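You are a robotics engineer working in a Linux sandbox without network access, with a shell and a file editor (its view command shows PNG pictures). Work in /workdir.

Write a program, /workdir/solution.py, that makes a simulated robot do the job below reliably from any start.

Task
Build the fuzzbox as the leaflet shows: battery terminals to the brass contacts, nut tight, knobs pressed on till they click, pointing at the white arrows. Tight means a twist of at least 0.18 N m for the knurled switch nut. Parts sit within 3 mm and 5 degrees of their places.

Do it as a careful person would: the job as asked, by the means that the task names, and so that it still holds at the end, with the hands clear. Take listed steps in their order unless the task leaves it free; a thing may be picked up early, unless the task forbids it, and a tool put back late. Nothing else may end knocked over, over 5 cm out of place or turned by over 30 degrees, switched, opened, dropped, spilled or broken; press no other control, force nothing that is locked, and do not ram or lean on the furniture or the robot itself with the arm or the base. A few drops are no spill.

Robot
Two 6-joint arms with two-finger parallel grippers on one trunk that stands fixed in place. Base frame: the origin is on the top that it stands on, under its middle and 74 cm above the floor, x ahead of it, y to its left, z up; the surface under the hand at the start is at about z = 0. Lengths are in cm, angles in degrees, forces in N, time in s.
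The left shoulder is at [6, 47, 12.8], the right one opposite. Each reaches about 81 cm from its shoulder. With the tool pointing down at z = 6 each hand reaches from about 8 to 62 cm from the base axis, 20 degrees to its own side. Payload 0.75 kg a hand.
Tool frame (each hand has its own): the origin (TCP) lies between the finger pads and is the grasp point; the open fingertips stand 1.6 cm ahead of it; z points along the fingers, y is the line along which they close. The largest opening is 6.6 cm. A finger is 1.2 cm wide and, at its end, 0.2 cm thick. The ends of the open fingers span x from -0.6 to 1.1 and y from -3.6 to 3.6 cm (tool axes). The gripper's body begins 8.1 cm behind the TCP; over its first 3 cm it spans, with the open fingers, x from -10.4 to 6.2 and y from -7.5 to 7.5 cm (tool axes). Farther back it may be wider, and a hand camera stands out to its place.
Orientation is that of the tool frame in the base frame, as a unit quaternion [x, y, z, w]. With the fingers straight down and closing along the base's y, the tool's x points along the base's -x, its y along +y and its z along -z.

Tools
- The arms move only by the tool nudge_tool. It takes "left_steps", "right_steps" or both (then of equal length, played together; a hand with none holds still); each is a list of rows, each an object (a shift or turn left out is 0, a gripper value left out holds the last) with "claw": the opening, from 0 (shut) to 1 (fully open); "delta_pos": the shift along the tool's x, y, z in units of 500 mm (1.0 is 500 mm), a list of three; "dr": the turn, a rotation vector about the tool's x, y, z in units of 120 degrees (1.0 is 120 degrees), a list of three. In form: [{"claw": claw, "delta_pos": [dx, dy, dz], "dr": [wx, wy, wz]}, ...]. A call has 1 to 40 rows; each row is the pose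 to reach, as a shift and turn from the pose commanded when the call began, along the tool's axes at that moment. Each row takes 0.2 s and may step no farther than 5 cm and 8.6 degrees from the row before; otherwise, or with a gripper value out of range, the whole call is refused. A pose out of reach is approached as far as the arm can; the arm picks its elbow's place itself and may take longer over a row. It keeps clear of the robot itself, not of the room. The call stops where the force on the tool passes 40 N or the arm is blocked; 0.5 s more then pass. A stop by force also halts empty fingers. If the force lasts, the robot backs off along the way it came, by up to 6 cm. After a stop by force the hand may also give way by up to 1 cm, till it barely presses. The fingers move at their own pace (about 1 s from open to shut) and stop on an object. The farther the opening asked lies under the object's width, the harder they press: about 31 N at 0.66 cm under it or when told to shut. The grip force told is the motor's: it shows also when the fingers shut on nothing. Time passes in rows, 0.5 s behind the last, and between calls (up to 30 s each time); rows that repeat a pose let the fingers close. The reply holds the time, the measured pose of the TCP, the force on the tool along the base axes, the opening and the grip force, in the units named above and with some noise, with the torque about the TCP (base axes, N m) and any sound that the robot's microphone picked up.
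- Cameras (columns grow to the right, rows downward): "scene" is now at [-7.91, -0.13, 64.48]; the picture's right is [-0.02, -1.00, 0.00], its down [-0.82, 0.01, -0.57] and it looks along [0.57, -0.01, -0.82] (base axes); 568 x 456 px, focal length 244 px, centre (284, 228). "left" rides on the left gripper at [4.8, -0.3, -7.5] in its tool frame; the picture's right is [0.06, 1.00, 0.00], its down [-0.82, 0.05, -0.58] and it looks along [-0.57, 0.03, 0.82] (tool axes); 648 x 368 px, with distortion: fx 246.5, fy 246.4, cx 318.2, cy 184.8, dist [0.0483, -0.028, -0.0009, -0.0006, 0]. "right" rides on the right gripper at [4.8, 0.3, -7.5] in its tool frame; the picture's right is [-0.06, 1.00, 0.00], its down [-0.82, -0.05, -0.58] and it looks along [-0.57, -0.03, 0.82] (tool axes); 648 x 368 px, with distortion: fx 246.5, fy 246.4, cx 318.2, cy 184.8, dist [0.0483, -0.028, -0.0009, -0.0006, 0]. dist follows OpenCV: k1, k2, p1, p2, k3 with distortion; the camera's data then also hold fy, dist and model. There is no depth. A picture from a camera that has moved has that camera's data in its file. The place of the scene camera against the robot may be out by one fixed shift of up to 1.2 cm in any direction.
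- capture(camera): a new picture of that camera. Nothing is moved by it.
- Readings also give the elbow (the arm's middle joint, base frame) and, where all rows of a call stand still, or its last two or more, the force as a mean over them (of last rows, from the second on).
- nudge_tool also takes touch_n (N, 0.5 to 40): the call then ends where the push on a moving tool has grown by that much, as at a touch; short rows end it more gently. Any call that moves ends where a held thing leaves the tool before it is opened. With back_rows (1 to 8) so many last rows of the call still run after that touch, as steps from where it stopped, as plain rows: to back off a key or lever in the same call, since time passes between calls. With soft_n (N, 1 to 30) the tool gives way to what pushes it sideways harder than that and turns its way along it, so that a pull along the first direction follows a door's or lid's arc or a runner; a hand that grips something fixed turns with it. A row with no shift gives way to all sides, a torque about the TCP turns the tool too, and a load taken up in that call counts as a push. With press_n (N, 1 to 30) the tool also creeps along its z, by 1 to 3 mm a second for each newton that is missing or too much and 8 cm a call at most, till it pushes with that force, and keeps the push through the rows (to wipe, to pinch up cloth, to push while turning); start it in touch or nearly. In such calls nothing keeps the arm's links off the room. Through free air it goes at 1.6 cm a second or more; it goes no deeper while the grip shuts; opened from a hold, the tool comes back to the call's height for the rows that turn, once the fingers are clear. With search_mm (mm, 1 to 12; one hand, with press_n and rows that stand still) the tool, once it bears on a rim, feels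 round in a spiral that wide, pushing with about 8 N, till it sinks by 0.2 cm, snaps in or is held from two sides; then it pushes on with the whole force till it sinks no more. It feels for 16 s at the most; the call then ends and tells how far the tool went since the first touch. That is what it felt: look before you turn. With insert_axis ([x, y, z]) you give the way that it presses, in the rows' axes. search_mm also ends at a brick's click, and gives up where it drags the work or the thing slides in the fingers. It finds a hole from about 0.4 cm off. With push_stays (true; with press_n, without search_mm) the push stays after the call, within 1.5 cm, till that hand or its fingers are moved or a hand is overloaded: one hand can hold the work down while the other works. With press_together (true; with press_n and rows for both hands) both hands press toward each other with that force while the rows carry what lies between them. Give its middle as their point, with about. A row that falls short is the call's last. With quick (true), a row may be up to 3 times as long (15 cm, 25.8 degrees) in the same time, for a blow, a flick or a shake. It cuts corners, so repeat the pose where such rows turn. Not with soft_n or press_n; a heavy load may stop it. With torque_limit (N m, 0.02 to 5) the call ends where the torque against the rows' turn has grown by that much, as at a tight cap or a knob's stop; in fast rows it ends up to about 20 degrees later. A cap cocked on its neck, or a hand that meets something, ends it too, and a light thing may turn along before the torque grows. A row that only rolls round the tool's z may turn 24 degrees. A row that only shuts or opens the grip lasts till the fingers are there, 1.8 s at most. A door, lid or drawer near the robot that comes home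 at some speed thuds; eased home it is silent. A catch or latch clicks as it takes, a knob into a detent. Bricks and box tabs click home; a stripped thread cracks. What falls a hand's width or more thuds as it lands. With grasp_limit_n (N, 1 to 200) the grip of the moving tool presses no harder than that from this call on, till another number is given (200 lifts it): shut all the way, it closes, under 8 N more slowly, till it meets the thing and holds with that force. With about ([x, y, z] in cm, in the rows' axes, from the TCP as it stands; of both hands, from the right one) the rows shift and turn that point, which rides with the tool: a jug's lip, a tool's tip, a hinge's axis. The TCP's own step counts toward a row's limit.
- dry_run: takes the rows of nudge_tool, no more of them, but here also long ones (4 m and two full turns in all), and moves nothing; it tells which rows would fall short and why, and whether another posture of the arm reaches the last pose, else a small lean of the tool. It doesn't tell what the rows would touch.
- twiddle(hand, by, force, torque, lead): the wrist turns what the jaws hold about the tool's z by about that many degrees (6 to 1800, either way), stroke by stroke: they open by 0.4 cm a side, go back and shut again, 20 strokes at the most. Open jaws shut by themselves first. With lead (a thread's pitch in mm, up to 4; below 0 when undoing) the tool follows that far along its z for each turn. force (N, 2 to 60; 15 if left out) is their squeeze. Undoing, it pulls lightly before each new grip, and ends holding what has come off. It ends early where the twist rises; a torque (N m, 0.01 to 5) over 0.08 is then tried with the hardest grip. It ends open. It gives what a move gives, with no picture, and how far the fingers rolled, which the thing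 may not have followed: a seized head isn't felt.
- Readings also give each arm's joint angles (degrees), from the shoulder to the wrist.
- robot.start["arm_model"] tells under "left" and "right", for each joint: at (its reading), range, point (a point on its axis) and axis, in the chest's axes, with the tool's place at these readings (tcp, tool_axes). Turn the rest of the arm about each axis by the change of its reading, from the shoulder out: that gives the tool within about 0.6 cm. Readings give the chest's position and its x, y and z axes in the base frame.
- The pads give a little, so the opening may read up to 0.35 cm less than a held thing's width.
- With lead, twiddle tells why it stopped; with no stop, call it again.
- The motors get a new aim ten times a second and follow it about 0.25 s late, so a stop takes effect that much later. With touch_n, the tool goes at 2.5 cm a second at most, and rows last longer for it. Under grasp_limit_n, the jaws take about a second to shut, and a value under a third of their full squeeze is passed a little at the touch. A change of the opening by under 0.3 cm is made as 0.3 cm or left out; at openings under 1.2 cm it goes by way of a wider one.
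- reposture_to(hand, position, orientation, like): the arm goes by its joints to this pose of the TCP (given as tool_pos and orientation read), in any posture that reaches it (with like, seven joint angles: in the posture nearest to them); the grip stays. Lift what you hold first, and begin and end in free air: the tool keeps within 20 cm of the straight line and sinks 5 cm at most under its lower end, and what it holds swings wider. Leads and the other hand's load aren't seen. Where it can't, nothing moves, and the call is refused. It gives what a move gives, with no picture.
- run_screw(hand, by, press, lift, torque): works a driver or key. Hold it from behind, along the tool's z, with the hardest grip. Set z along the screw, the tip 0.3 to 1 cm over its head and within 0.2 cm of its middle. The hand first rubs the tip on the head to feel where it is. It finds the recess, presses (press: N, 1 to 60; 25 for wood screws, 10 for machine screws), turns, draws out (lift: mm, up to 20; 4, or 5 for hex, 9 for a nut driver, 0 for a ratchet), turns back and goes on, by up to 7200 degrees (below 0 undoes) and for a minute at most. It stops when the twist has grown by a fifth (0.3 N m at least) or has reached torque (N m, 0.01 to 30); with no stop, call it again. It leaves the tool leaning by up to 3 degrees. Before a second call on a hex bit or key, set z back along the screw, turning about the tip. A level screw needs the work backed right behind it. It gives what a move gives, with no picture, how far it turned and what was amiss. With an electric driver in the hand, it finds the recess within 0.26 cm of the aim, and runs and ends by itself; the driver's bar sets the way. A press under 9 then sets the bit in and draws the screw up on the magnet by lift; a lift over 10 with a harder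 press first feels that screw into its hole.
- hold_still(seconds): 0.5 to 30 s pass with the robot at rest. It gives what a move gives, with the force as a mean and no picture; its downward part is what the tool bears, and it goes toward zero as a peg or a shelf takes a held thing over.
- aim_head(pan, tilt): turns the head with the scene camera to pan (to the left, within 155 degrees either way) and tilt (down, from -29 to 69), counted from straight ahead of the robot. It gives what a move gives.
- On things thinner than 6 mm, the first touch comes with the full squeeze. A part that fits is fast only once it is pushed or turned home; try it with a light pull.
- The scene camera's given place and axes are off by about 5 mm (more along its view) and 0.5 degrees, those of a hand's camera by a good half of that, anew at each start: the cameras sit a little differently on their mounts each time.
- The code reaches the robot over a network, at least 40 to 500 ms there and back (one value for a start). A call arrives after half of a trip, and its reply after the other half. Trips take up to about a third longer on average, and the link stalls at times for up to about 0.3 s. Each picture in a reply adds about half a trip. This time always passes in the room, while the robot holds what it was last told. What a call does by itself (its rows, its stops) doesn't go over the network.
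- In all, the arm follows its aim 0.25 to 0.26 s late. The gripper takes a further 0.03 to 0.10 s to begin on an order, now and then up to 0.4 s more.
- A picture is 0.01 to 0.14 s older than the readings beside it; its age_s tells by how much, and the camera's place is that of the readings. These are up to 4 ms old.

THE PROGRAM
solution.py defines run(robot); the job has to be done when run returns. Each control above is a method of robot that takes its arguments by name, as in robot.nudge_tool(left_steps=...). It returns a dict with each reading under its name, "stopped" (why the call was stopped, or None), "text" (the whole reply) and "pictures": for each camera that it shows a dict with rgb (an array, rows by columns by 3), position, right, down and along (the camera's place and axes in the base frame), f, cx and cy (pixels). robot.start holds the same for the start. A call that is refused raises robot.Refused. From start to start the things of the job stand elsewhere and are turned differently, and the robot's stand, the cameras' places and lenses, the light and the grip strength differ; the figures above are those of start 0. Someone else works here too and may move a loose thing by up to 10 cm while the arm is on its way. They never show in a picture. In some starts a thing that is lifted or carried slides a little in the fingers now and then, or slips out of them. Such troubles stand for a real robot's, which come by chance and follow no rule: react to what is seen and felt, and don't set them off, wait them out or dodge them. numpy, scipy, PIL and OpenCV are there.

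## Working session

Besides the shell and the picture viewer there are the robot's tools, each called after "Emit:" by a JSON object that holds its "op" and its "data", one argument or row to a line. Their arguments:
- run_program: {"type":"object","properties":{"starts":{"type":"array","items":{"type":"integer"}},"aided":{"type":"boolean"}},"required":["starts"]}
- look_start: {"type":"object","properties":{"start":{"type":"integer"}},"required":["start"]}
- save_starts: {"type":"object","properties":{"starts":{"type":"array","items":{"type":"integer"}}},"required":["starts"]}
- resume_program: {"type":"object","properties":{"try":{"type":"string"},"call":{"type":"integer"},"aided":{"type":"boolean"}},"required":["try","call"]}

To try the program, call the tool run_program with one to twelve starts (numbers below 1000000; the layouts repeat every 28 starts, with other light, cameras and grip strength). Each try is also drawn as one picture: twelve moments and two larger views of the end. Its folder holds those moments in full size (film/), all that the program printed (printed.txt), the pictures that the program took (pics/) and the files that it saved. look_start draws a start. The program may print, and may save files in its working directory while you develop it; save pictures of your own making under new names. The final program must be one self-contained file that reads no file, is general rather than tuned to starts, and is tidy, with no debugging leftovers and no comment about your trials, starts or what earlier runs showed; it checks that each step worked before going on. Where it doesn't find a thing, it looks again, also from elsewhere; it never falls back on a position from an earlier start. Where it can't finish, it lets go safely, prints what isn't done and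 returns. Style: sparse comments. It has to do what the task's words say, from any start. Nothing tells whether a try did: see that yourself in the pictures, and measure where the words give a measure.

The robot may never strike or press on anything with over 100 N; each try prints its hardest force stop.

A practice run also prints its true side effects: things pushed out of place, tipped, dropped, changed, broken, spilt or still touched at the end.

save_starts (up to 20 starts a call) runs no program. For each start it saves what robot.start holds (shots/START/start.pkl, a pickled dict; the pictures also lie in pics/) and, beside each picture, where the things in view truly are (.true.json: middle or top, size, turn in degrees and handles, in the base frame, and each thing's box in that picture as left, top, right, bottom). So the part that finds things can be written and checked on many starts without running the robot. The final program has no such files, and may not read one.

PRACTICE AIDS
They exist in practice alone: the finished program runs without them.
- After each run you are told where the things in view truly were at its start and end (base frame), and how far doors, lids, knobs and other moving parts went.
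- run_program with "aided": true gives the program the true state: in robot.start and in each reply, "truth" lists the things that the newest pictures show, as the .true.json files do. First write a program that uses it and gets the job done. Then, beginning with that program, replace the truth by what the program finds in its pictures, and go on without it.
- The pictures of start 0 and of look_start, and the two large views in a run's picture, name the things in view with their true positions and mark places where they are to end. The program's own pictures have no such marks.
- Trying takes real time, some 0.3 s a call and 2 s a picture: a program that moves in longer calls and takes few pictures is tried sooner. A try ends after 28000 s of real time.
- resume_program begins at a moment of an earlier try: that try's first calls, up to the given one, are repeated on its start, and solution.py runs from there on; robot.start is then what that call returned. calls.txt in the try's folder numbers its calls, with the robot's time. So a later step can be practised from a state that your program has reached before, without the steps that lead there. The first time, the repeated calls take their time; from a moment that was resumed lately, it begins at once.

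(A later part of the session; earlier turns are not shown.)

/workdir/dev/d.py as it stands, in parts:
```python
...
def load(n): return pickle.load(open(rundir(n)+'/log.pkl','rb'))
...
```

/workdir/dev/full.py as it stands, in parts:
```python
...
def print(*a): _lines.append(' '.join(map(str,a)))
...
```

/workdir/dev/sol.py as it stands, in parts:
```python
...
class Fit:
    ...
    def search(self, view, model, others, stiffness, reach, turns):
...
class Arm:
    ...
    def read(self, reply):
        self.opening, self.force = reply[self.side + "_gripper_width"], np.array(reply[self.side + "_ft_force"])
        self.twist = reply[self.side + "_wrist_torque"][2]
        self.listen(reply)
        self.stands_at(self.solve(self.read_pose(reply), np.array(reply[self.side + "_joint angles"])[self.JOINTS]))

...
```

```bash
cd /workdir && ls runs/024_start7 && awk '/CHECKPOINT tight/{p=1} p' runs/024_start7/dev.txt | cut -c1-210 | head -120
```

```text
calls.txt
cp_a.pkl
cp_bat.pkl
cp_cir.pkl
cp_cov.pkl
cp_nut.pkl
cp_tight.pkl
dev.txt
film
film.png
log.pkl
pics
printed.txt
solution.py
CHECKPOINT tight call 244 base [27.08  4.03  1.31] -91.6
[245] t=410.9 R  [43.51 -5.7   9.96] y24 err [-0.04 -0.21 -0.02] [ 0.   0.1 -0.6] f [-6.  -5.6 -0.8] w 6.61   
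  [246] right knob ok  n=59 sh=0.97 su=0.7 [-0.01  0.03  0.1  -0.04  0.03  0.88]
[247] t=415.6 R  [42.79 -5.12  5.76] y102 err [0.05 0.11 0.02] [ 0.2 -0.1  0.1] f [-6.9 -9.4 -1.7] w 3.29   
  [248] right knob ok  n=51 sh=0.88 su=1.5 [-0.03 -0.09  0.1   0.17  0.09 -0.74]
[249] t=417.1 Rs [42.88 -5.11  4.37] y103 err [ 0.12 -0.05 -0.06] [-0.2  0.  -0.2] f [0.8 2.5 2.2] w 3.29   
[250] t=418.2 Rs [42.88 -5.11  3.27] y103 err [ 0.08 -0.04  0.02] [-0.1  0.1  0.1] f [3.  1.8 2.2] w 3.29   
  [251] right knob ok  n=46 sh=0.73 su=2.4 [ 0.03 -0.03 -0.1   0.44  0.01 -0.94]
[252] R grip 0.0 -> 1.93 f [5.  5.8 3. ]  
[253] t=421.6 R  [42.96 -5.16  5.32] y103 err [-0.01 -0.05  0.04] [ 0.1 -0.2  0.1] f [-0.9 -1.6 -2.2] w 1.93   
  [254] right knob ok  n=41 sh=0.98 su=1.1 [ 0.04 -0.01 -0.11  0.44  0.93 -1.81]
  hold knob pad at [-0.18  0.01  0.19] up [ 0.13 -0.01 -0.99]
[256] t=430.5 R  [27.3   9.37  9.89] y-90 err [ 0.01  0.03 -0.01] [-0.1  0.2  0.2] f [-1.1 -4.3 -0.7] w 1.93 off [-0.03  0.    2.44 -0.21 -0.11  0.21]  
  [257] right knob ok  n=33 sh=0.97 su=0.4 [-0.02  0.   -0.01  0.19  0.54 -0.59]
  hold knob pad at [-0.17  0.01  0.21] up [ 0.12 -0.02 -0.99]
  [257] right cover ok  n=98 sh=0.94 su=1.2 [ 0.11  0.04 -0.05 -0.   -0.12 -0.23]
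[258] t=432.1 R  [27.3   9.33  9.9 ] y-91 err [-0.05 -0.    0.13] [ 0.2 -0.1  0.1] f [-2.6 -5.8 -0.3] w 1.93 off [-0.   -0.05  2.58  0.07  0.19  0.09]  
[259] t=433.2 Rs [27.3   9.33  9.67] y-91 err [-0.05 -0.05 -0.92] [-0.6  0.4 -0. ] f [1.7 6.1 7.2] w 1.93 off [ 0.07 -0.07  1.29 -0.34 -0.56 -0.02]  
  [260] right knob ok  n=41 sh=0.98 su=0.4 [ 0.    0.   -0.01  0.11  0.19 -0.98]
  hold knob pad at [-0.18  0.02  0.22] up [ 0.11 -0.02 -0.99]
  [260] right cover ok  n=102 sh=0.94 su=0.7 [ 0.01 -0.04 -0.03 -0.09 -0.06 -0.01]
[262] R RESYNC [27.26  9.24 10.22]
[262] t=435.7 R  [27.3   9.34  9.74] y-91 err [-0.04 -0.1   0.48] [0.1 0.1 0.2] f [-0.8 -0.6  0.6] w 1.93 off [ 0.1  -0.04  2.75 -0.06  0.11  0.18]  
[263] t=436.9 Rs [27.3   9.34  9.14] y-91 err [-0.03  0.    0.92] [ 0.3 -0.   0.2] f [1.  1.1 0.8] w 1.93 off [-0.01 -0.03  2.59  0.02  0.33  0.19]  
[264] t=438.1 Rs [27.3   9.34  9.14] y-91 err [-0.07  0.01  0.58] [0.1 0.1 0.3] f [ 0.4  3.6 -0.5] w 1.93 off [-0.01 -0.07  2.25 -0.05  0.08  0.29]  
[265] t=439.2 Rs [27.3   9.34  9.14] y-91 err [-0.01 -0.08 -0.32] [-0.3  0.  -0.2] f [ 5.   9.  -0.4] w 1.93 off [ 0.1  -0.01  1.35  0.01 -0.33 -0.17]  
[266] t=440.5 Rt [27.3   9.34  8.31] y-91 err [-0.07  0.07  0.03] [-0.1  0.1  0.1] f [0.6 3.4 2.4] w 1.93 off [-0.06 -0.08  0.87 -0.06 -0.09  0.09]  
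[267] t=441.9 Rt [27.3   9.34  7.81] y-91 err [-0.06  0.12 -0.18] [-0.2  0.3  0.2] f [ 3.1  7.9 11.3] w 1.93 off [-0.11 -0.08  0.16 -0.3  -0.18  0.2 ]  
  [268] right knob ok  n=40 sh=0.98 su=0.7 [ 0.   -0.01  0.01 -0.37 -0.56 -2.25]
  hold knob pad at [-0.17  0.01  0.21] up [ 0.12 -0.01 -0.99]
  [268] right cover ok  n=97 sh=0.99 su=0.7 [ 0.04  0.01 -0.04 -0.01 -0.16 -0.02]
LOWER knob True off [-0.11 -0.03  0.22 -0.58 -0.51 -0.28]
[269] t=443.6 Rt [27.3   9.46  7.32] y-91 err [-0.06  0.04  0.34] [0.2 0.1 0. ] f [ 2.5  5.8 13.9] w 1.93 off [-0.16 -0.1   0.21 -0.64 -0.32 -0.27]  
  [270] right knob ok  n=40 sh=0.98 su=0.6 [-0.   -0.    0.   -0.06  0.01 -1.86]
  hold knob pad at [-0.17  0.01  0.21] up [ 0.12 -0.01 -0.99]
  [270] right cover ok  n=108 sh=0.78 su=0.7 [-0.   -0.02 -0.03 -0.02 -0.05 -0.  ]
[271] t=445.4 Rt [27.3   9.46  6.97] y-91 err [-0.07  0.09  0.69] [ 0.6 -0.2  0. ] f [ 1.1  5.6 16.7] w 1.93 off [-0.22 -0.09  0.21 -0.46  0.1  -0.37]  
  [272] right knob ok  n=40 sh=0.98 su=0.6 [ 0.   -0.    0.   -0.11 -0.05 -1.8 ]
  hold knob pad at [-0.17  0.01  0.21] up [ 0.12 -0.01 -0.99]
  [272] right cover ok  n=102 sh=1.00 su=0.8 [ 0.04  0.   -0.   -0.04 -0.09  0.  ]
[273] t=447.0 Rt [27.3   9.46  6.62] y-91 err [-0.05  0.13  1.04] [ 0.8 -0.2  0.1] f [ 1.2  4.  16.9] w 1.93 off [-0.27 -0.09  0.22 -0.54  0.27 -0.23]  
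  [274] right knob ok  n=40 sh=0.98 su=0.6 [ 0.   -0.   -0.01 -0.06  0.04 -1.94]
  hold knob pad at [-0.17  0.01  0.21] up [ 0.12 -0.01 -0.99]
  [274] right cover ok  n=111 sh=0.80 su=1.0 [-0.02 -0.02 -0.01 -0.   -0.02 -0.01]
[275] t=448.8 Rt [27.3   9.46  6.27] y-91 err [-0.03  0.17  1.39] [ 0.9 -0.4  0. ] f [ 0.   3.2 18.4] w 1.93 off [-0.3  -0.06  0.2  -0.44  0.45 -0.5 ]  
  [276] right knob ok  n=40 sh=0.98 su=0.5 [ 0.   -0.    0.01 -0.09 -0.16 -1.71]
  hold knob pad at [-0.17  0.01  0.21] up [ 0.13 -0.01 -0.99]
  [276] right cover ok  n=110 sh=0.79 su=0.8 [-0.02 -0.   -0.03 -0.01 -0.03 -0.02]
[277] t=450.4 Rt [27.3   9.46  5.92] y-91 err [-0.01  0.17  1.65] [ 1.1 -0.4  0. ] f [ 0.4  1.2 19.7] w 1.93 off [-0.3  -0.05  0.13 -0.52  0.44 -0.54]  
  [278] right knob ok  n=40 sh=0.98 su=0.6 [ 0.   -0.    0.01  0.   -0.33 -1.71]
  hold knob pad at [-0.17  0.01  0.2 ] up [ 0.13 -0.01 -0.99]
  [278] right cover ok  n=103 sh=0.99 su=0.6 [ 0.02 -0.    0.    0.01 -0.07 -0.01]
[279] t=452.2 Rt [27.3   9.46  5.57] y-91 err [-0.01  0.16  1.97] [ 1.7 -0.3 -0.3] f [ 0.7  2.2 21.3] w 1.93 off [-0.31 -0.05  0.11 -0.68  0.76 -0.21]  
  [280] right knob ok  n=40 sh=0.98 su=0.6 [ 0.01  0.    0.01  0.11 -0.47 -1.41]
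  hold knob pad at [-0.17  0.01  0.19] up [ 0.14 -0.01 -0.99]
  [280] right cover ok  n=101 sh=0.97 su=0.4 [ 0.02 -0.   -0.02 -0.02 -0.06 -0.02]
[281] t=453.9 Rt [27.3   9.46  5.22] y-91 err [0.   0.19 2.33] [ 1.8 -0.3 -0. ] f [ -5.1 -12.2  17.1] w 1.93 off [-0.33 -0.04  0.13 -0.56  0.31 -0.07]  
  [282] right knob ok  n=40 sh=0.98 su=0.6 [ 0.    0.    0.01 -0.   -0.16 -1.66]
  hold knob pad at [-0.17  0.01  0.18] up [ 0.14 -0.01 -0.99]
  [282] right cover ok  n=102 sh=0.98 su=0.3 [ 0.01 -0.   -0.02 -0.02 -0.04 -0.01]
[283] t=455.8 Rt [27.3   9.46  4.87] y-91 err [-0.01  0.21  2.66] [ 2.  -0.9  0.1] f [-2.3 -6.5 24.5] w 1.93 off [-0.37 -0.03  0.11  0.01  0.41  0.11]  
  [284] right knob ok  n=41 sh=1.00 su=0.3 [ 0.02 -0.    0.01 -0.01 -0.06 -0.59]
  hold knob pad at [-0.18  0.02  0.17] up [ 0.14 -0.01 -0.99]
  [284] right cover ok  n=105 sh=0.99 su=0.8 [-0.03  0.01  0.    0.02  0.01  0.01]
[285] t=457.7 Rt [27.3   9.46  4.52] y-92 err [-0.01  0.34  2.66] [ 2.3 -0.8  0.1] f [-0.2 -0.9 26.8] w 1.93 off [-0.47 -0.04 -0.22 -0.08  0.62  0.16]  
  [286] right knob ok  n=41 sh=0.98 su=2.4 [ 0.17  0.    0.24  0.08  0.55 -0.23]
  hold knob pad at [-0.36  0.02 -0.06] up [ 0.13 -0.01 -0.99]
  [286] right cover ok  n=110 sh=0.78 su=0.9 [-0.01  0.01 -0.02  0.02 -0.04  0.01]
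[287] t=459.6 Rt [27.29  9.46  4.17] y-93 err [0.01 0.4  2.87] [ 2.5 -1.   0.2] f [ 0.7  0.5 27.2] w 1.93 off [-0.38 -0.01 -0.14  0.17  1.39  0.32]  
  [288] right knob ok  n=42 sh=0.98 su=1.6 [ 0.05 -0.01  0.2  -0.05 -0.19 -0.9 ]
  hold knob pad at [-0.4   0.02 -0.25] up [ 0.14 -0.01 -0.99]
  [288] right cover ok  n=107 sh=0.79 su=1.3 [-0.04  0.01 -0.01  0.04  0.01 -0.01]
[289] t=461.6 Rt [27.29  9.46  3.82] y-93 err [0.01 0.39 3.19] [ 2.6 -0.8 -0.1] f [-2.2 -6.2 25.6] w 1.93 off [-0.31 -0.01  0.03 -0.07  1.3  -0.5 ]  
  [290] right knob ok  n=42 sh=0.98 su=0.3 [ 0.   -0.    0.03  0.02 -0.29 -0.48]
  hold knob pad at [-0.4   0.02 -0.28] up [ 0.14 -0.01 -0.99]
  [290] right cover ok  n=105 sh=0.78 su=1.0 [-0.01 -0.   -0.01  0.01 -0.06 -0.03]
[291] t=463.6 Rt [27.29  9.46  3.47] y-93 err [0.   0.49 3.37] [ 3.1 -1.  -0. ] f [ -6. -14.  22.] w 1.93 off [-0.41 -0.02 -0.11  0.12  1.54 -0.15]  
  [292] right knob ok  n=40 sh=0.98 su=1.5 [ 0.08  0.    0.17  0.05 -0.41 -1.05]
  hold knob pad at [-0.48  0.02 -0.44] up [ 0.15 -0.01 -0.99]
  [292] right cover ok  n=109 sh=0.79 su=1.4 [-0.04 -0.01 -0.    0.02 -0.   -0.02]
[293] t=465.5 Rt [27.29  9.46  3.12] y-93 err [0.03 0.49 3.72] [ 3.1 -1.  -0.1] f [ -8.1 -20.6  23. ] w 1.93 off [-0.32  0.01  0.04  0.16  1.08 -0.08]  
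  [294] right knob ok  n=40 sh=0.98 su=0.5 [ 0.   -0.    0.02 -0.07 -0.28 -1.32]
  hold knob pad at [-0.48  0.03 -0.46] up [ 0.15 -0.01 -0.99]
  [294] right cover ok  n=109 sh=0.78 su=1.4 [-0.03  0.02 -0.    0.05 -0.01  0.01]
[295] t=467.4 Rt [27.3   9.46  2.77] y-92 err [0.02 0.52 4.04] [ 3.1 -1.   0. ] f [-2.3 -3.9 36.8] w 1.93 off [-0.34  0.    0.04  0.08  0.79  0.05]  
  [296] right knob ok  n=40 sh=0.98 su=0.5 [ 0.01  0.    0.02 -0.06 -0.05 -1.17]
  hold knob pad at [-0.49  0.02 -0.48] up [ 0.16 -0.01 -0.99]
  [296] right cover ok  n=108 sh=0.78 su=2.1 [-0.06  0.04 -0.    0.08  0.03  0.02]
[297] R grip 3.3 -> 3.33 f [-2.9 -4.  -1.2]  
[298] t=470.6 R  [27.17  9.97 10.38] y-92 err [-0.02 -0.06 -0.05] [ 0.2 -0.1  0.2] f [ -5.  -11.3  -3.6] w 3.33   
  [299] right cover ok  n=159 sh=0.95 su=1.8 [-0.1   0.06  0.06  0.07  0.06 -0.  ]
  [299] right knob ok  n=53 sh=0.93 su=1.2 [ 0.05  0.01  0.14  0.4  -0.48 -0.76]
MISS knob [-0.21  0.07  0.18  0.32  0.36 -0.6 ]
  [299] right cover ok  n=158 sh=0.95 su=1.1 [-0.01  0.    0.    0.   -0.08  0.01]
[300] t=472.3 R  [27.3   9.1   9.91] y-92 err [ 0.07 -0.03 -0.4 ] [-0.4  0.  -0.3] f [ 5.4 13.   1.4] w 0.0   
[301] t=473.4 Rs [27.3   9.1   9.11] y-92 err [-0.02 -0.09 -0.28] [-0.7  0.3  0.2] f [0.7 2.2 1.8] w 0.0   
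[302] t=474.5 R  [27.3   9.1   9.71] y-92 err [-0.01 -0.05  0.02] [-0.3  0.3 -0.2] f [ 0.8  0.6 -2.3] w 0.0   
[303] t=475.6 Rs [27.3   9.1   9.11] y-92 err [-0.03  0.05 -0.14] [-0.3  0.1  0.1] f [0.9 2.3 3. ] w 0.0   
[304] t=477.0 Rt [27.3   9.1   8.11] y-92 err [-0.05  0.02  0.53] [-0.1  0.2 -0. ] f [ -5.9 -13.1   6.1] w 0.0   
[305] t=478.3 Rt [27.3   9.1   7.76] y-92 err [-0.05  0.01  0.87] [ 0.5 -0.1  0.1] f [ 0.9  0.6 16.7] w 0.0   
[306] t=479.6 Rt [27.3   9.1   7.41] y-92 err [-0.04  0.02  1.22] [ 0.7 -0.1  0.1] f [ 0.  -0.9 18.9] w 0.0   
[307] t=481.0 Rt [27.3   9.1   7.06] y-92 err [-0.04  0.02  1.57] [ 1.  -0.3  0. ] f [-0.8 -1.7 20.5] w 0.0   
[308] t=482.3 Rt [27.3   9.1   6.71] y-92 err [-0.03  0.03  1.92] [ 1.1 -0.4  0. ] f [-1.6 -4.7 22. ] w 0.0   
[309] t=483.6 Rt [27.3   9.1   6.36] y-92 err [-0.02  0.05  2.27] [ 1.3 -0.5  0.1] f [-2.5 -5.8 24.7] w 0.0   
[310] t=485.1 Rt [27.3   9.1   6.01] y-92 err [-0.02  0.05  2.61] [ 1.8 -0.5  0.3] f [ -5.8 -13.2  20.7] w 0.0   
[311] t=486.6 Rt [27.3   9.1   5.66] y-92 err [-0.02  0.06  2.96] [ 2.  -0.5 -0.1] f [ -5.8 -15.5  22.8] w 0.0   
[312] t=488.2 Rt [27.3   9.1   5.31] y-92 err [-0.02  0.12  3.34] [ 2.4 -0.7 -0.1] f [-3.1 -9.  31.9] w 0.0   
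[313] t=489.9 Rt [27.3   9.1   4.96] y-92 err [-0.02  0.13  3.68] [ 2.9 -1.  -0.2] f [ -6.2 -18.2  25.4] w 0.0   
[314] t=491.4 Rt [27.3   9.1   4.61] y-92 err [0.15 0.53 3.99] [ 3.6 -1.3  0.1] f [ -9.5 -23.   21.3] w 0.0   
[315] t=492.9 Rt [27.3   9.1   4.26] y-92 err [0.15 0.55 4.34] [ 3.8 -1.4  0.1] f [-2.  -9.2 34. ] w 0.0   
[316] t=494.4 R  [27.3   9.1  11.41] y-92 err [ 0.08 -0.05  0.04] [-0.2 -0.2 -0.1] f [ -3.7 -11.2  -3.3] w 3.29   
trouble: the knob doesn't click
[318] t=498.8 R  [ 27. -35.  20.] y30 err [0.03 0.06 0.02] [ 0.1  0.  -0.1] f [3.2 2.6 1.8] w 3.29   
[319] t=502.0 L  [27.52  9.66  9.97] y-62 err [-0.11  0.09 -0.03] [-0.  -0.1 -0.1] f [-2.4  5.4 -0.9] w 3.29   
  [320] left knob ok  n=56 sh=0.93 su=0.9 [-0.04 -0.08 -0.    0.23 -0.09 -0.07]
[321] t=503.4 Ls [27.47  9.68  8.58] y-62 err [ 0.03  0.06 -0.14] [ 0.1  0.2 -0.3] f [ 0.4 -1.5  2.4] w 3.29   
[322] t=504.5 Ls [27.47  9.68  7.48] y-62 err [ 0.01  0.08 -0.12] [0.2 0.1 0. ] f [ 0.7 -0.2  2. ] w 3.29   
  [323] left knob ok  n=56 sh=0.90 su=1.1 [-0.03  0.   -0.03  0.14  0.01 -0.66]
[324] L grip 0.0 -> 1.85 f [-1.   0.9  1.1]  
[325] t=508.1 L  [27.5   9.67 10.56] y-62 err [-0.16  0.08 -0.8 ] [ 0.9  0.5 -0. ] f [ 0.4 -1.2 -9. ] w 1.82 off [-0.32 -0.1   2.56  0.17  0.96 -1.03]  
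```

```bash
cd /workdir && cat dev/d.py && cat > tmp/h1.py <<'E'
import pickle,glob,re
for d in sorted(glob.glob('runs/024_start*'),key=lambda s:int(s.split('start')[1])):
    L=pickle.load(open(d+'/log.pkl','rb'))
    out=[]
    for e in L:
        r=e.get('reply')
        if r and (r.get('heard') or re.search('snap|click|thud|crack',r.get('text',''))): out.append((e['n'],e['name'][:5],r.get('heard')))
    print(d,out)
E
python3 tmp/h1.py
```

```text
import sys,pickle,glob,json,os; sys.path.insert(0,'/workdir/dev')
from sol import *
from mont import mont
np.set_printoptions(precision=2,suppress=True,linewidth=200)
def unpack(r):
    r=dict(r); r['pictures']={k:{**p,'rgb':cv2.imdecode(p['rgb'],1)} for k,p in r.get('pictures',{}).items()}; return r
def rundir(n):
    n=str(n).split(':'); return sorted(glob.glob(f'/workdir/runs/{int(n[0]):03d}_start'+(n[1] if len(n)>1 else '*')))[0]
def load(n): return pickle.load(open(rundir(n)+'/log.pkl','rb'))
def shot(s):
    return pickle.load(open(f'/workdir/shots/{s}/start.pkl','rb')), json.load(open(glob.glob(f'/workdir/shots/{s}/pics/*scene*.true.json')[0]))['things']
def bgr(v): return np.ascontiguousarray(v.image[...,::-1].astype(np.uint8))
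runs/024_start0 [(271, 'nudge', 'snap'), (302, 'nudge', 'snap'), (337, 'nudge', 'snap')]
runs/024_start1 [(353, 'nudge', 'snap'), (385, 'nudge', 'snap'), (412, 'nudge', 'snap')]
runs/024_start2 [(307, 'nudge', 'snap'), (337, 'nudge', 'snap'), (382, 'nudge', 'snap')]
runs/024_start6 [(260, 'nudge', 'snap'), (295, 'nudge', 'snap'), (330, 'nudge', 'snap')]
runs/024_start7 []
runs/024_start8 [(268, 'nudge', 'snap'), (299, 'nudge', 'snap'), (332, 'nudge', 'snap')]
runs/024_start9 [(257, 'nudge', 'snap'), (287, 'nudge', 'snap'), (326, 'nudge', 'snap')]
runs/024_start10 [(300, 'nudge', 'snap'), (367, 'nudge', 'snap'), (425, 'nudge', 'snap')]
runs/024_start11 [(253, 'nudge', 'snap'), (286, 'nudge', 'snap'), (321, 'nudge', 'snap')]
runs/024_start12 [(256, 'nudge', 'snap'), (294, 'nudge', 'snap')]
runs/024_start13 [(286, 'nudge', 'snap'), (317, 'nudge', 'snap'), (345, 'nudge', 'snap')]
runs/024_start16 [(311, 'nudge', 'snap'), (348, 'nudge', 'snap'), (384, 'nudge', 'snap')]
```

```bash
cd /workdir && awk '/^\[325\]/{p=1} p' runs/024_start7/dev.txt | cut -c1-210 | head -24; echo; awk '/CHECKPOINT k1/{p=1} p' runs/024_start12/dev.txt | grep -v "right cover ok\|right knob ok" | cut -c1-190 | sed -n 8,80p
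```

```text
[325] t=508.1 L  [27.5   9.67 10.56] y-62 err [-0.16  0.08 -0.8 ] [ 0.9  0.5 -0. ] f [ 0.4 -1.2 -9. ] w 1.82 off [-0.32 -0.1   2.56  0.17  0.96 -1.03]  
  [326] left knob ok  n=34 sh=0.97 su=3.0 [-0.14 -0.09 -0.07 -5.33  8.99  1.24]
  hold knob pad at [0.03 0.01 0.  ] up [-0.18  0.01 -0.98]
[327] t=509.9 L  [27.31  9.65  9.79] y-67 err [-0.06  0.26 -0.6 ] [0.8 0.4 0.1] f [ 4.  -6.  -6.1] w 1.78 off [-0.29 -0.08  1.86 -0.43  0.83  0.08]  
  [328] left knob ok  n=37 sh=0.97 su=3.3 [-0.1  -0.03 -0.03 -2.49  7.43 -3.88]
  hold knob pad at [-0.02 -0.01  0.05] up [-0.31 -0.02 -0.95]
  [328] left cover BAD n=79 sh=0.45 su=9.9 [-0.32  0.09 -0.26 -0.65  0.43  3.19]
  [328] left cover BAD n=68 sh=0.53 su=5.4 [-0.21  0.54  0.55  0.49 -0.75 -1.7 ]
  [328] left cover BAD n=68 sh=0.52 su=5.1 [-0.22  0.54  0.56  0.46 -0.81 -1.74]
[329] t=515.0 L  [27. 35. 12.] y-30 err [-0.1  -0.06 -0.02] [ 0.4  0.3 -0.1] f [ 4.3 -4.5 -5.6] w 1.78   
trouble: the right hand can't get to look at [28. 32.  5.]
[330] t=0.0 L  [43.08 -5.62  4.91] y128 err [-16.18  40.56   7.07] [ -19.1   17.7 -156.1] f [ 4.3 -4.5 -5.6] w 1.78   
trouble: the left arm can't reach [43. -6.  5.]
[330] t=0.0 L  [43.08 -5.62  4.91] y128 err [-16.18  40.56   7.07] [ -19.1   17.7 -156.1] f [ 4.3 -4.5 -5.6] w 1.78   
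trouble: the left arm can't reach [43. -6.  5.]
[330] t=0.0 L  [43.08 -5.62  4.91] y128 err [-16.18  40.56   7.07] [ -19.1   17.7 -156.1] f [ 4.3 -4.5 -5.6] w 1.78   
trouble: the left arm can't reach [43. -6.  5.]
[331] t=517.4 L  [27.21 34.77 14.26] y-24 err [ 0.17 -0.03  0.36] [-0.3 -0.5  0.3] f [-3.8  2.4 -1.2] w 3.29   
  [332] left knob BAD n=3 sh=0.04 su=1.0 [ 0.    0.02  0.01  0.16 -0.03  0.05]
trouble: the knob has moved
[332] t=0.0 L  [43.08 -5.62  4.91] y128 err [-15.65  40.31   9.71] [ -35.4   33.3 -145.7] f [-3.8  2.4 -1.2] w 3.29   
trouble: the left arm can't reach [43. -6.  5.]
[332] t=0.0 L  [43.08 -5.62  4.91] y128 err [-15.65  40.31   9.71] [ -35.4   33.3 -145.7] f [-3.8  2.4 -1.2] w 3.29   
trouble: the left arm can't reach [43. -6.  5.]

[309] t=613.1 R  [ 40.44 -15.26   5.5 ] y72 err [-0.26  0.15  0.05] [ 0.1 -0.1 -0.1] f [-0.9  0.  -4. ] w 1.84   
  hold knob pad at [0.   0.01 0.35] up [-0.05  0.   -1.  ]
[311] t=617.9 R  [27.17  3.36 10.62] y106 err [-0.04  0.1   0.17] [ 0.  0. -0.] f [ -5.3 -10.5  -2. ] w 1.84 off [-0.11 -0.04  3.2  -0.02  0.02 -0.01]  
  hold knob pad at [-0.01  0.    0.32] up [-0.04  0.01 -1.  ]
[313] t=620.6 R  [27.18  3.39 10.59] y106 err [-0.03  0.01  0.13] [-0.  -0.   0.3] f [ -4.6 -10.5  -2.6] w 1.84 off [-0.01 -0.03  3.16  0.   -0.03  0.29]  
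[314] t=622.0 Rs [27.18  3.39  9.77] y106 err [-0.03  0.01  0.1 ] [-0.1  0.2  0.1] f [1.  2.9 3. ] w 1.84 off [-0.01 -0.04  2.32 -0.15 -0.05  0.07]  
  hold knob pad at [0.01 0.01 0.35] up [-0.05  0.01 -1.  ]
[316] t=624.4 Rs [27.19  3.36  9.26] y107 err [ 0.09 -0.1  -0.1 ] [-0.6  0.2 -0.2] f [0.  0.4 1.2] w 1.84 off [ 0.12  0.07  1.57 -0.24 -0.58 -0.21]  
[317] t=625.8 Rs [27.19  3.36  9.26] y107 err [ 0.09  0.   -0.18] [-0.5  0.3  0. ] f [-4.1 -8.6 -1.9] w 1.84 off [ 0.02  0.08  1.5  -0.32 -0.52  0.04]  
[318] t=627.3 Rs [27.19  3.36  9.26] y107 err [ 0.04  0.05 -0.17] [-0.5  0.2 -0.1] f [-2.1 -5.4 -0.9] w 1.84 off [-0.02  0.03  1.51 -0.17 -0.49 -0.12]  
[319] t=629.0 Rt [27.19  3.36  8.59] y107 err [-0.01  0.03  0.09] [-0.6  0.2  0.3] f [0.7 2.4 2.7] w 1.84 off [-0.01 -0.02  1.09 -0.23 -0.58  0.32]  
[320] t=630.8 Rt [27.19  3.36  8.09] y107 err [0.02 0.03 0.21] [-0.8  0.4  0.3] f [ 0.7 -0.4  3.6] w 1.8 off [ 0.    0.01  0.72 -0.36 -0.77  0.33]  
[321] t=632.5 Rt [27.19  3.36  7.89] y107 err [0.   0.02 0.04] [-0.9  0.4  0.3] f [0.7 0.3 1.8] w 1.8 off [ 0.02 -0.02  0.35 -0.43 -0.87  0.34]  
  hold knob pad at [-0.03 -0.02  0.31] up [-0.05  0.01 -1.  ]
LOWER knob True off [-0.01  0.06  0.38 -0.11 -0.75 -7.62]
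[323] t=635.3 Rt [27.15  3.48  7.92] y115 err [ 0.06 -0.08 -0.05] [-0.5  0.2 -0.3] f [ -5.  -11.4  -1.6] w 1.8 off [ 0.1   0.11  0.33 -0.24 -1.28 -0.31]  
  hold knob pad at [-0.02 -0.01  0.32] up [-0.06  0.02 -1.  ]
[325] t=638.0 Rt [27.14  3.47  7.57] y115 err [ 0.04 -0.06  0.22] [-0.5  0.2  0.1] f [0.4 2.5 8.1] w 1.8 off [ 0.08  0.09  0.25  0.39 -1.54  0.12]  
  hold knob pad at [-0.02 -0.01  0.33] up [-0.06  0.02 -1.  ]
[327] t=640.6 Rt [27.14  3.47  7.22] y115 err [ 0.06 -0.05  0.56] [-0.5  0.2 -0. ] f [-0.6  0.2 13.7] w 1.8 off [ 0.08  0.1   0.23  0.63 -1.59 -0.16]  
  hold knob pad at [-0.03 -0.02  0.31] up [-0.06  0.02 -1.  ]
[329] t=643.0 Rt [27.14  3.47  6.87] y115 err [ 0.03 -0.07  0.84] [-0.5  0.1 -0. ] f [-1.8 -3.5 16.3] w 1.8 off [ 0.1   0.07  0.17  0.58 -1.63  0.19]  
  hold knob pad at [-0.02 -0.01  0.31] up [-0.08  0.03 -1.  ]
[331] t=645.7 Rt [27.14  3.47  6.52] y115 err [ 0.02 -0.04  1.16] [-0.4  0.1  0.1] f [-2.9 -6.1 19.8] w 1.8 off [ 0.08  0.09  0.14  1.64 -2.14  0.43]  
  hold knob pad at [-0.03 -0.02  0.29] up [-0.09  0.03 -1.  ]
[333] t=648.3 Rt [27.14  3.47  6.17] y115 err [-0.03  0.07  1.21] [ 0.3 -0.1  0.1] f [-1.9 -4.4 21.4] w 1.8 off [-0.03  0.06 -0.14  2.09 -2.17  0.39]  
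  hold knob pad at [-0.14 -0.1   0.09] up [-0.1   0.02 -0.99]
[335] t=650.9 Rt [27.15  3.48  5.82] y114 err [-0.03  0.09  1.52] [ 0.4 -0.1  0.3] f [-2.8 -5.4 21.5] w 1.8 off [ 0.06  0.12  0.03  2.19 -2.8   0.32]  
  hold knob pad at [-0.16 -0.09  0.03] up [-0.1   0.02 -0.99]
[337] t=653.6 Rt [27.15  3.48  5.47] y115 err [-0.03  0.17  1.74] [ 0.7 -0.   0.1] f [-3.9 -6.3 23.1] w 1.8 off [ 0.01  0.11 -0.04  2.11 -2.64 -0.07]  
  hold knob pad at [-0.25 -0.14 -0.12] up [-0.11  0.02 -0.99]
[339] t=656.1 Rt [27.15  3.48  5.12] y115 err [-0.04  0.25  1.76] [ 1.1 -0.2  0.1] f [-2.5 -1.9 21.1] w 1.8 off [ 0.01  0.14 -0.22  2.08 -2.42  0.19]  
  hold knob pad at [-0.35 -0.2  -0.4 ] up [-0.12  0.02 -0.99]
[341] t=658.6 Rt [27.15  3.48  4.77] y115 err [-0.07  0.27  2.03] [ 1.4 -0.2  0. ] f [-2.5 -2.8 25. ] w 1.8 off [ 0.09  0.17 -0.01  2.52 -3.07  0.29]  
  hold knob pad at [-0.38 -0.2  -0.51] up [-0.13  0.01 -0.99]
[343] R grip 3.3 -> 3.3 f [ 0.8  0.5 -0.2]  
[344] t=662.7 R  [27.22  3.66 10.55] y115 err [-0.03 -0.05  0.06] [-0.2  0.1  0. ] f [ 0.4 -0.5 -4.3] w 3.3   
MISS knob [ 0.04  0.19  0.31  1.24 -0.58  1.68]
[346] t=665.1 R  [27.15  3.47  9.94] y115 err [0.05 0.01 0.2 ] [ 0.  -0.1  0.1] f [ 5.6 11.4  1.2] w 0.0   
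[347] t=666.5 Rs [27.15  3.47  9.14] y115 err [-0.06 -0.03 -0.14] [ 0.1 -0.   0.1] f [1.6 2.2 3.3] w 0.0   
[348] t=668.2 Rt [27.15  3.47  8.14] y115 err [-0.03 -0.04  0.54] [ 0.2 -0.1  0.1] f [-0.2  1.6 16. ] w 0.0   
[349] t=669.8 Rt [27.15  3.47  7.79] y115 err [-0.03 -0.03  0.89] [ 0.4 -0.2  0.1] f [-0.5 -1.3 18.3] w 0.0   
[350] t=671.8 Rt [27.15  3.47  7.44] y115 err [-0.03 -0.02  1.24] [ 0.6 -0.3 -0. ] f [-1.1 -2.2 20.8] w 0.0   
[351] t=673.4 Rt [27.15  3.47  7.09] y115 err [-0.02 -0.02  1.58] [ 0.9 -0.4  0.1] f [-1.9 -3.5 22.7] w 0.0   
[352] t=675.0 Rt [27.15  3.47  6.74] y115 err [-0.02 -0.01  1.93] [ 1.3 -0.5 -0.3] f [-3.2 -4.7 25.2] w 0.0   
[353] t=676.6 Rt [27.15  3.47  6.39] y115 err [-0.01  0.01  2.28] [ 1.4 -0.5 -0.2] f [ -6.5 -13.   25.5] w 0.0   
[354] t=678.5 Rt [27.15  3.47  6.04] y115 err [-0.02  0.03  2.59] [ 1.7 -0.7 -0. ] f [-4.4 -8.3 32.5] w 0.0   
[355] t=680.4 Rt [27.15  3.47  5.69] y115 err [-0.02  0.04  2.94] [ 1.9 -0.7 -0. ] f [ -7.6 -15.6  28.9] w 0.0   
[356] t=682.4 Rt [27.15  3.47  5.34] y115 err [-0.01  0.05  3.3 ] [ 2.2 -0.9 -0.2] f [-4.2 -9.6 37.6] w 0.0   
[357] t=684.2 R  [27.15  3.47 11.44] y115 err [ 0.18 -0.15 -0.13] [-0.  -0.2 -0.1] f [ -5.1 -11.1  -2.5] w 3.3   
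trouble: the knob doesn't click
[359] t=688.9 R  [ 27. -35.  20.] y30 err [0.02 0.15 0.31] [ 0.2 -0.2  0.4] f [4.7 3.  1.8] w 3.3   
[360] t=692.9 L  [27.58  2.92 10.05] y-58 err [-0.05 -0.08 -0.3 ] [-0.   0.1 -0. ] f [-2.5  6.2 -1.8] w 3.3   
  [361] left knob ok  n=53 sh=0.93 su=2.1 [-0.07 -0.21  0.06 -0.6   0.4  -0.1 ]
[362] t=695.4 Ls [27.51  2.94  8.68] y-58 err [-0.02 -0.01 -0.16] [ 0.4  0.2 -0. ] f [-0.1  0.3  1.7] w 3.3   
[363] t=696.9 Ls [27.51  2.94  7.58] y-58 err [ 0.1  -0.03 -0.03] [0.3 0.1 0. ] f [-0.2 -1.   3.4] w 3.3   
  [364] left knob ok  n=56 sh=0.92 su=1.4 [ 0.01 -0.   -0.09 -0.12  0.3  -0.32]
[365] L grip 0.0 -> 1.84 f [-1.5  3.7  0.7]  
[366] t=701.8 L  [27.58  2.95 10.7 ] y-57 err [-0.08  0.27 -1.09] [1.1 0.7 0.1] f [ -0.1  -2.1 -10.2] w 1.8 off [-0.32  0.11  2.37  0.07  1.09  3.67]  
  [367] left knob ok  n=37 sh=1.00 su=1.0 [ 0.1   0.06  0.    1.3  -1.86  2.64]
  hold knob pad at [-0.06 -0.03  0.02] up [ 0.04 -0.   -1.  ]
[368] t=704.5 L  [27.34  2.95 10.26] y-64 err [-0.09  0.24 -0.52] [0.4 0.3 0.1] f [-3.6  7.1 -7.3] w 1.8 off [-0.25 -0.11  2.52 -0.3   0.39  0.11]  
  [369] left knob ok  n=40 sh=1.00 su=0.2 [-0.01  0.    0.02  0.19 -0.21 -0.18]
  hold knob pad at [-0.05 -0.03  0.  ] up [ 0.04 -0.01 -1.  ]
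  [369] left cover BAD n=39 sh=0.33 su=8.1 [-0.18 -0.52 -0.09 -0.58  0.34 -1.74]
  [369] left cover BAD n=69 sh=0.51 su=4.1 [-0.09  0.69  0.32  0.33 -0.34 -1.51]
  [369] left cover BAD n=67 sh=0.50 su=1.4 [-0.08  0.78  0.11  0.15 -0.1  -1.39]
[370] t=709.3 L  [27. 35. 12.] y-30 err [  0.15 -19.17  -0.91] [  1.3   0.9 -20.5] f [-0.9  0.1  0.3] w 0.0  stopped in row 7 (left hand): the held thing left the tool; the commanded pose is
trouble: stopped in row 7 (left hand): the held thing left the tool; the commanded pose is now the measured one
[372] L RESYNC [26.8  35.26 20.44]
[372] t=713.3 L  [27. 35. 20.] y-30 err [-0.2   0.26  0.44] [-0.9 -1.  -0. ] f [ 1.9 -0.7 -1.5] w 0.0   
trouble: the knob is not in sight
trouble: the knob is not in sight
```

View /workdir/runs/024_start1/film.png

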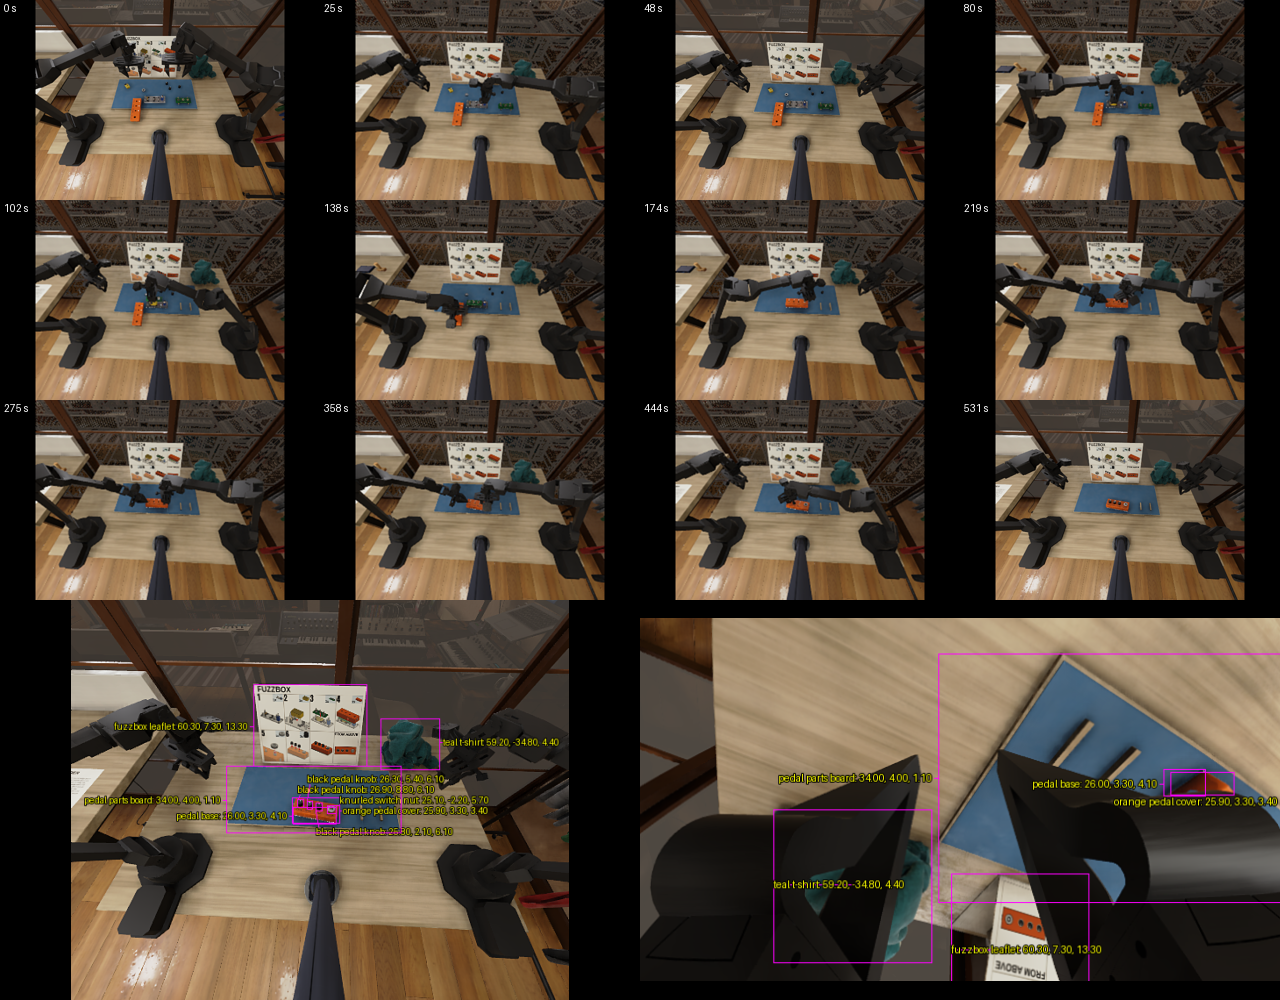

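```bash
cd /workdir && cat > tmp/k1.py <<'E'
import glob,re,sys
for d in sorted(glob.glob(f'runs/{int(sys.argv[1]):03d}_start*'),key=lambda s:int(s.split('start')[1])):
    t=open(d+'/dev.txt').read()
    if 'CHECKPOINT tight' not in t: continue
    t=t.split('CHECKPOINT tight')[1]
    print(d)
    for seg in re.split(r'CHECKPOINT k\d',t)[:3]:
        out=[]
        for l in seg.split('\n'):
            m=re.match(r'\[(\d+)\] t=\S+ ([RL])t .* err \[(.*?)\].* f \[(.*?)\] w (\S+)(?: off \[(.*?)\])?(.*)',l)
            if m:
                f=[float(x) for x in m[4].split()]; e=[float(x) for x in m[3].split()]
                o=[float(x) for x in m[6].split()] if m[6] else None
                if f[2]>6 or 'snap' in l: out.append((f"{f[2]:.0f}/{o[2]:.2f}/{o[5]:.0f}" if o else f"T{f[2]:.0f}")+('*' if 'snap' in l else ''))
            if l.startswith('MISS'): out.append('M'+l.split()[-1])
        print('   ',' '.join(out))
E
python3 tmp/k1.py 24
```

```text
runs/024_start0
    12/0.08/-0 14/0.10/0 16/0.10/-0 18/0.11/0 20/0.08/0 21/0.11/1 21/0.09/1 18/0.07/1 19/0.03/-0* M-1.33]
    9/0.20/0 14/0.08/-0* M2.57]
    10/0.08/0 14/0.08/0 15/0.06/-0 16/0.08/0 18/-0.01/0* M0.93]
runs/024_start1
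    11/0.09/-0 14/0.10/0 14/0.11/-0 16/0.02/0 16/-0.03/0 11/0.14/-0 16/0.12/-0 18/-0.10/-1 18/0.09/1 25/0.11/-0 29/0.10/0 33/0.11/1 M4.56] T9 T17 T17 T17 T19 T22* M4.57]
    13/0.06/0 9/0.08/-0 16/0.07/-1 18/-0.08/0* M0.26]
    11/0.08/0 13/-0.01/1* M-1.19]
runs/024_start2
    9/0.19/-0 11/0.16/0 14/0.15/0 17/0.16/-0 17/0.15/-0 19/0.16/-1 17/0.17/-0 22/0.05/-1 22/-0.05/-0* M-3.18]
    11/0.21/-0 12/0.16/-0 16/0.05/-1* M-0.47]
    7/0.28/0 13/0.25/0 16/0.23/0 17/0.22/0 19/0.24/0 20/0.18/0 22/0.10/-0* M2.12]
runs/024_start6
    13/0.10/0 16/0.02/-0* M1.69]
    7/0.29/-0 10/0.27/-0 14/0.21/0 12/0.16/0 12/0.16/-0 19/0.12/-0 22/-0.01/-0* M-0.74]
    12/0.08/0 12/0.09/-0 16/0.07/-0 16/-0.02/-0* M-2.05]
runs/024_start7
    11/0.16/0 14/0.21/-0 17/0.21/-0 17/0.22/-0 18/0.20/-0 20/0.13/-1 21/0.11/-0 17/0.13/-0 24/0.11/0 27/-0.22/0 27/-0.14/0 26/0.03/-0 22/-0.11/-0 23/0.04/-0 37/0.04/0 M] T6 T17 T19 T20 T22 T25 T21 T23 T32 T25 T21 T34
runs/024_start8
    7/0.19/-0 14/0.18/0 22/0.06/-0* M1.16]
    9/0.06/-0 14/0.09/1 13/0.14/0 15/0.04/-0* M-0.32]
    15/0.10/0 14/0.13/0 17/0.01/0* M]
runs/024_start9
    9/0.08/-0 15/0.08/-0 16/0.08/0 15/0.09/0 15/0.09/-0 20/0.09/-0 23/0.09/0 24/0.07/-0 20/-0.05/0* M-1.12]
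    10/0.07/0 14/0.03/-0 16/0.02/-0 9/-0.08/1* M-0.67]
    9/0.16/-0 15/0.14/0 17/0.11/0 19/0.10/0 20/0.10/0 21/0.05/0 24/-0.05/0* M2.32]
runs/024_start10
    13/0.12/-0 13/0.12/0 16/0.14/-1 10/0.17/-0 16/0.17/-0 19/0.15/-0 19/0.07/-0 21/-0.04/-0 16/-0.06/-1 17/0.05/0 26/0.02/0 20/0.17/0 30/0.19/0 32/0.20/0 M2.02] T14 T16 T18 T19 T18 T20 T20 T26* M3.75]
    T7 7/0.14/-0 6/0.15/-0 15/0.10/1 12/0.13/0 19/0.10/0 20/0.03/0*
    8/0.15/0 13/0.13/0 15/0.17/-0 17/0.19/0 18/0.06/0 16/0.14/0 21/0.14/0 20/0.13/-0 18/0.13/0 21/0.11/-0 27/-0.11/-0* M0.35]
runs/024_start11
    12/0.20/-0 11/0.20/0 13/0.13/0* M-1.37]
    13/0.09/0 12/0.01/0* M]
    12/0.12/0 14/0.12/1 15/0.12/0 18/0.09/0 21/0.08/0 19/0.00/0* M0.18]
runs/024_start12
    -6/0.11/0* 11/0.05/-0
    6/0.15/-0 14/0.10/-0*
    8/0.25/0 14/0.23/-0 16/0.17/0 20/0.14/0 21/-0.14/0 22/0.03/0 23/-0.04/-0 21/-0.22/0 25/-0.01/0 M1.68] T16 T18 T21 T23 T25 T26 T32 T29 T38
runs/024_start13
    8/0.15/0 12/1.37/-0 12/1.39/-0 11/0.26/-0 12/0.08/-0*
    13/0.02/-0* M-0.77]
    12/0.04/-0* M0.07]
runs/024_start16
    11/-0.02/1 18/-0.07/0 22/-0.07/-0 24/-0.14/0 27/-0.31/-0 15/0.14/-0 16/0.20/-0 20/0.09/-0* M0.78]
    14/0.20/-0 7/0.22/0 18/0.12/0 17/0.17/0 20/0.19/0 20/0.18/1 23/0.11/1* M0.13]
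    12/0.03/-0 13/0.09/0 16/0.10/0 18/0.11/-0 19/-0.01/-0* M-1.63]
```

```bash
cd /workdir && cat tmp/r1.py | head -40; cat dev/multi.py; grep -c . runs/024_start0/calls.txt; tail -5 runs/024_start0/printed.txt; ls runs/024_start0/pics | head -5
```

```text
import sys; sys.path.insert(0,'/workdir/dev')
from d import *
import time
class FA:
    def __init__(s,T): s.T=T
    def camera(s): return Frame(s.T,np.zeros((6,Belief.SIZE)))
def bench(L):
    class R: pass
    r=R(); r.start=unpack(L[0]['reply']); return Job(r)
def view_of(L,n):
    e=[e for e in L if e.get('n')==n and e['name']=='capture'][0]; v=View(list(unpack(e['reply'])['pictures'].values())[0])
    f=[f for f in L if f.get('n')==n and f.get('kind')=='fit'][0]; v.T=f['cam']; v.hide_fingers(f['hand'],f['opening']); v.arm=FA(f['cam']); return v,f
if __name__=='__main__':
  for s in (0,1,2,6,7,8,9,10,11,12,13,16):
    L=load(f'23:{s}'); truth={t['name'].split()[-1]:t for t in shot(s)[1]}; seen=set(); out=[]
    for f in L:
        if f.get('kind')=='fit' and f['parent'] is None and f['part']!='base' and f['idx'] not in seen:
            seen.add(f['idx']); j=bench(L); v,f=view_of(L,f['n']); p=j.parts[f['idx']]
            for q,T in zip(j.parts,f['all']):
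                if T is not None and (q is j.base or q.mounted is False and q is not p): q.put(T,np.zeros((6,6)))
            t=truth[{'circuit board':'board'}.get(p.name,p.name)] if p.name!='circuit board' else [t for t in shot(s)[1] if 'circuit' in t['name']][0]
            j.lay(p,np.array(t['centre'][:2])+[-.5,.7],t['yaw']+5); t0=time.time(); got=[]
            j.debug=lambda v,p,fit,g: got.append(fit); ok=j.recognise(v,p)
            out.append(f"{p.name[:3]} {int(ok)} sh{got[-1].share:.2f} d{norm(p.T[:2,3]-t['centre'][:2]):.1f} y{wrap(heading(p.T)-t['yaw']) if p is not j.nut else 0:.0f} {time.time()-t0:.1f}s")
    print(s,' | '.join(out))
"""multi.py [-s S] [-k x0 y0 x1 y1] [-c C] [-p] run:start/n ..."""
import sys; sys.path.insert(0,'/workdir/dev')
from d import *
import argparse
a=argparse.ArgumentParser(); a.add_argument('n',nargs='+'); a.add_argument('-c',type=int,default=3); a.add_argument('-s',type=float,default=1.); a.add_argument('-k',type=int,nargs=4); a.add_argument('-p',action='store_true'); a=a.parse_args()
ims=[]; Ls={}
for w in a.n:
    r,n=w.split('/'); n=int(n); L=Ls.setdefault(r,None) or load(r); Ls[r]=L
    e=[e for e in L if e.get('n',0)>=n and e['name']=='capture'][0]; n=e['n']; w=f'{r}/{n}'; im=list(unpack(e['reply'])['pictures'].values())[0]['rgb'][...,::-1]
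    im=cv2.resize(np.ascontiguousarray(im),None,fx=a.s,fy=a.s,interpolation=cv2.INTER_CUBIC)
    for f in L:
        if f.get('n')==n and f.get('kind')=='fit' and not a.p:
            for p,h in zip(f['uv'],f['found']): cv2.circle(im,tuple(np.round(((p+.5)*a.s-.5)*16).astype(int)),12,(0,255,0) if h else (0,0,255),-1,cv2.LINE_AA,4)
    if a.k: im=im[int(a.k[1]*a.s):int(a.k[3]*a.s),int(a.k[0]*a.s):int(a.k[2]*a.s)].copy()
    cv2.putText(im,w,(5,18),0,.6,(0,255,255),2); ims.append(im)
mont(ims,a.c)
341

000_left.json
000_left.png
000_right.json
000_right.png
000_scene.json
```

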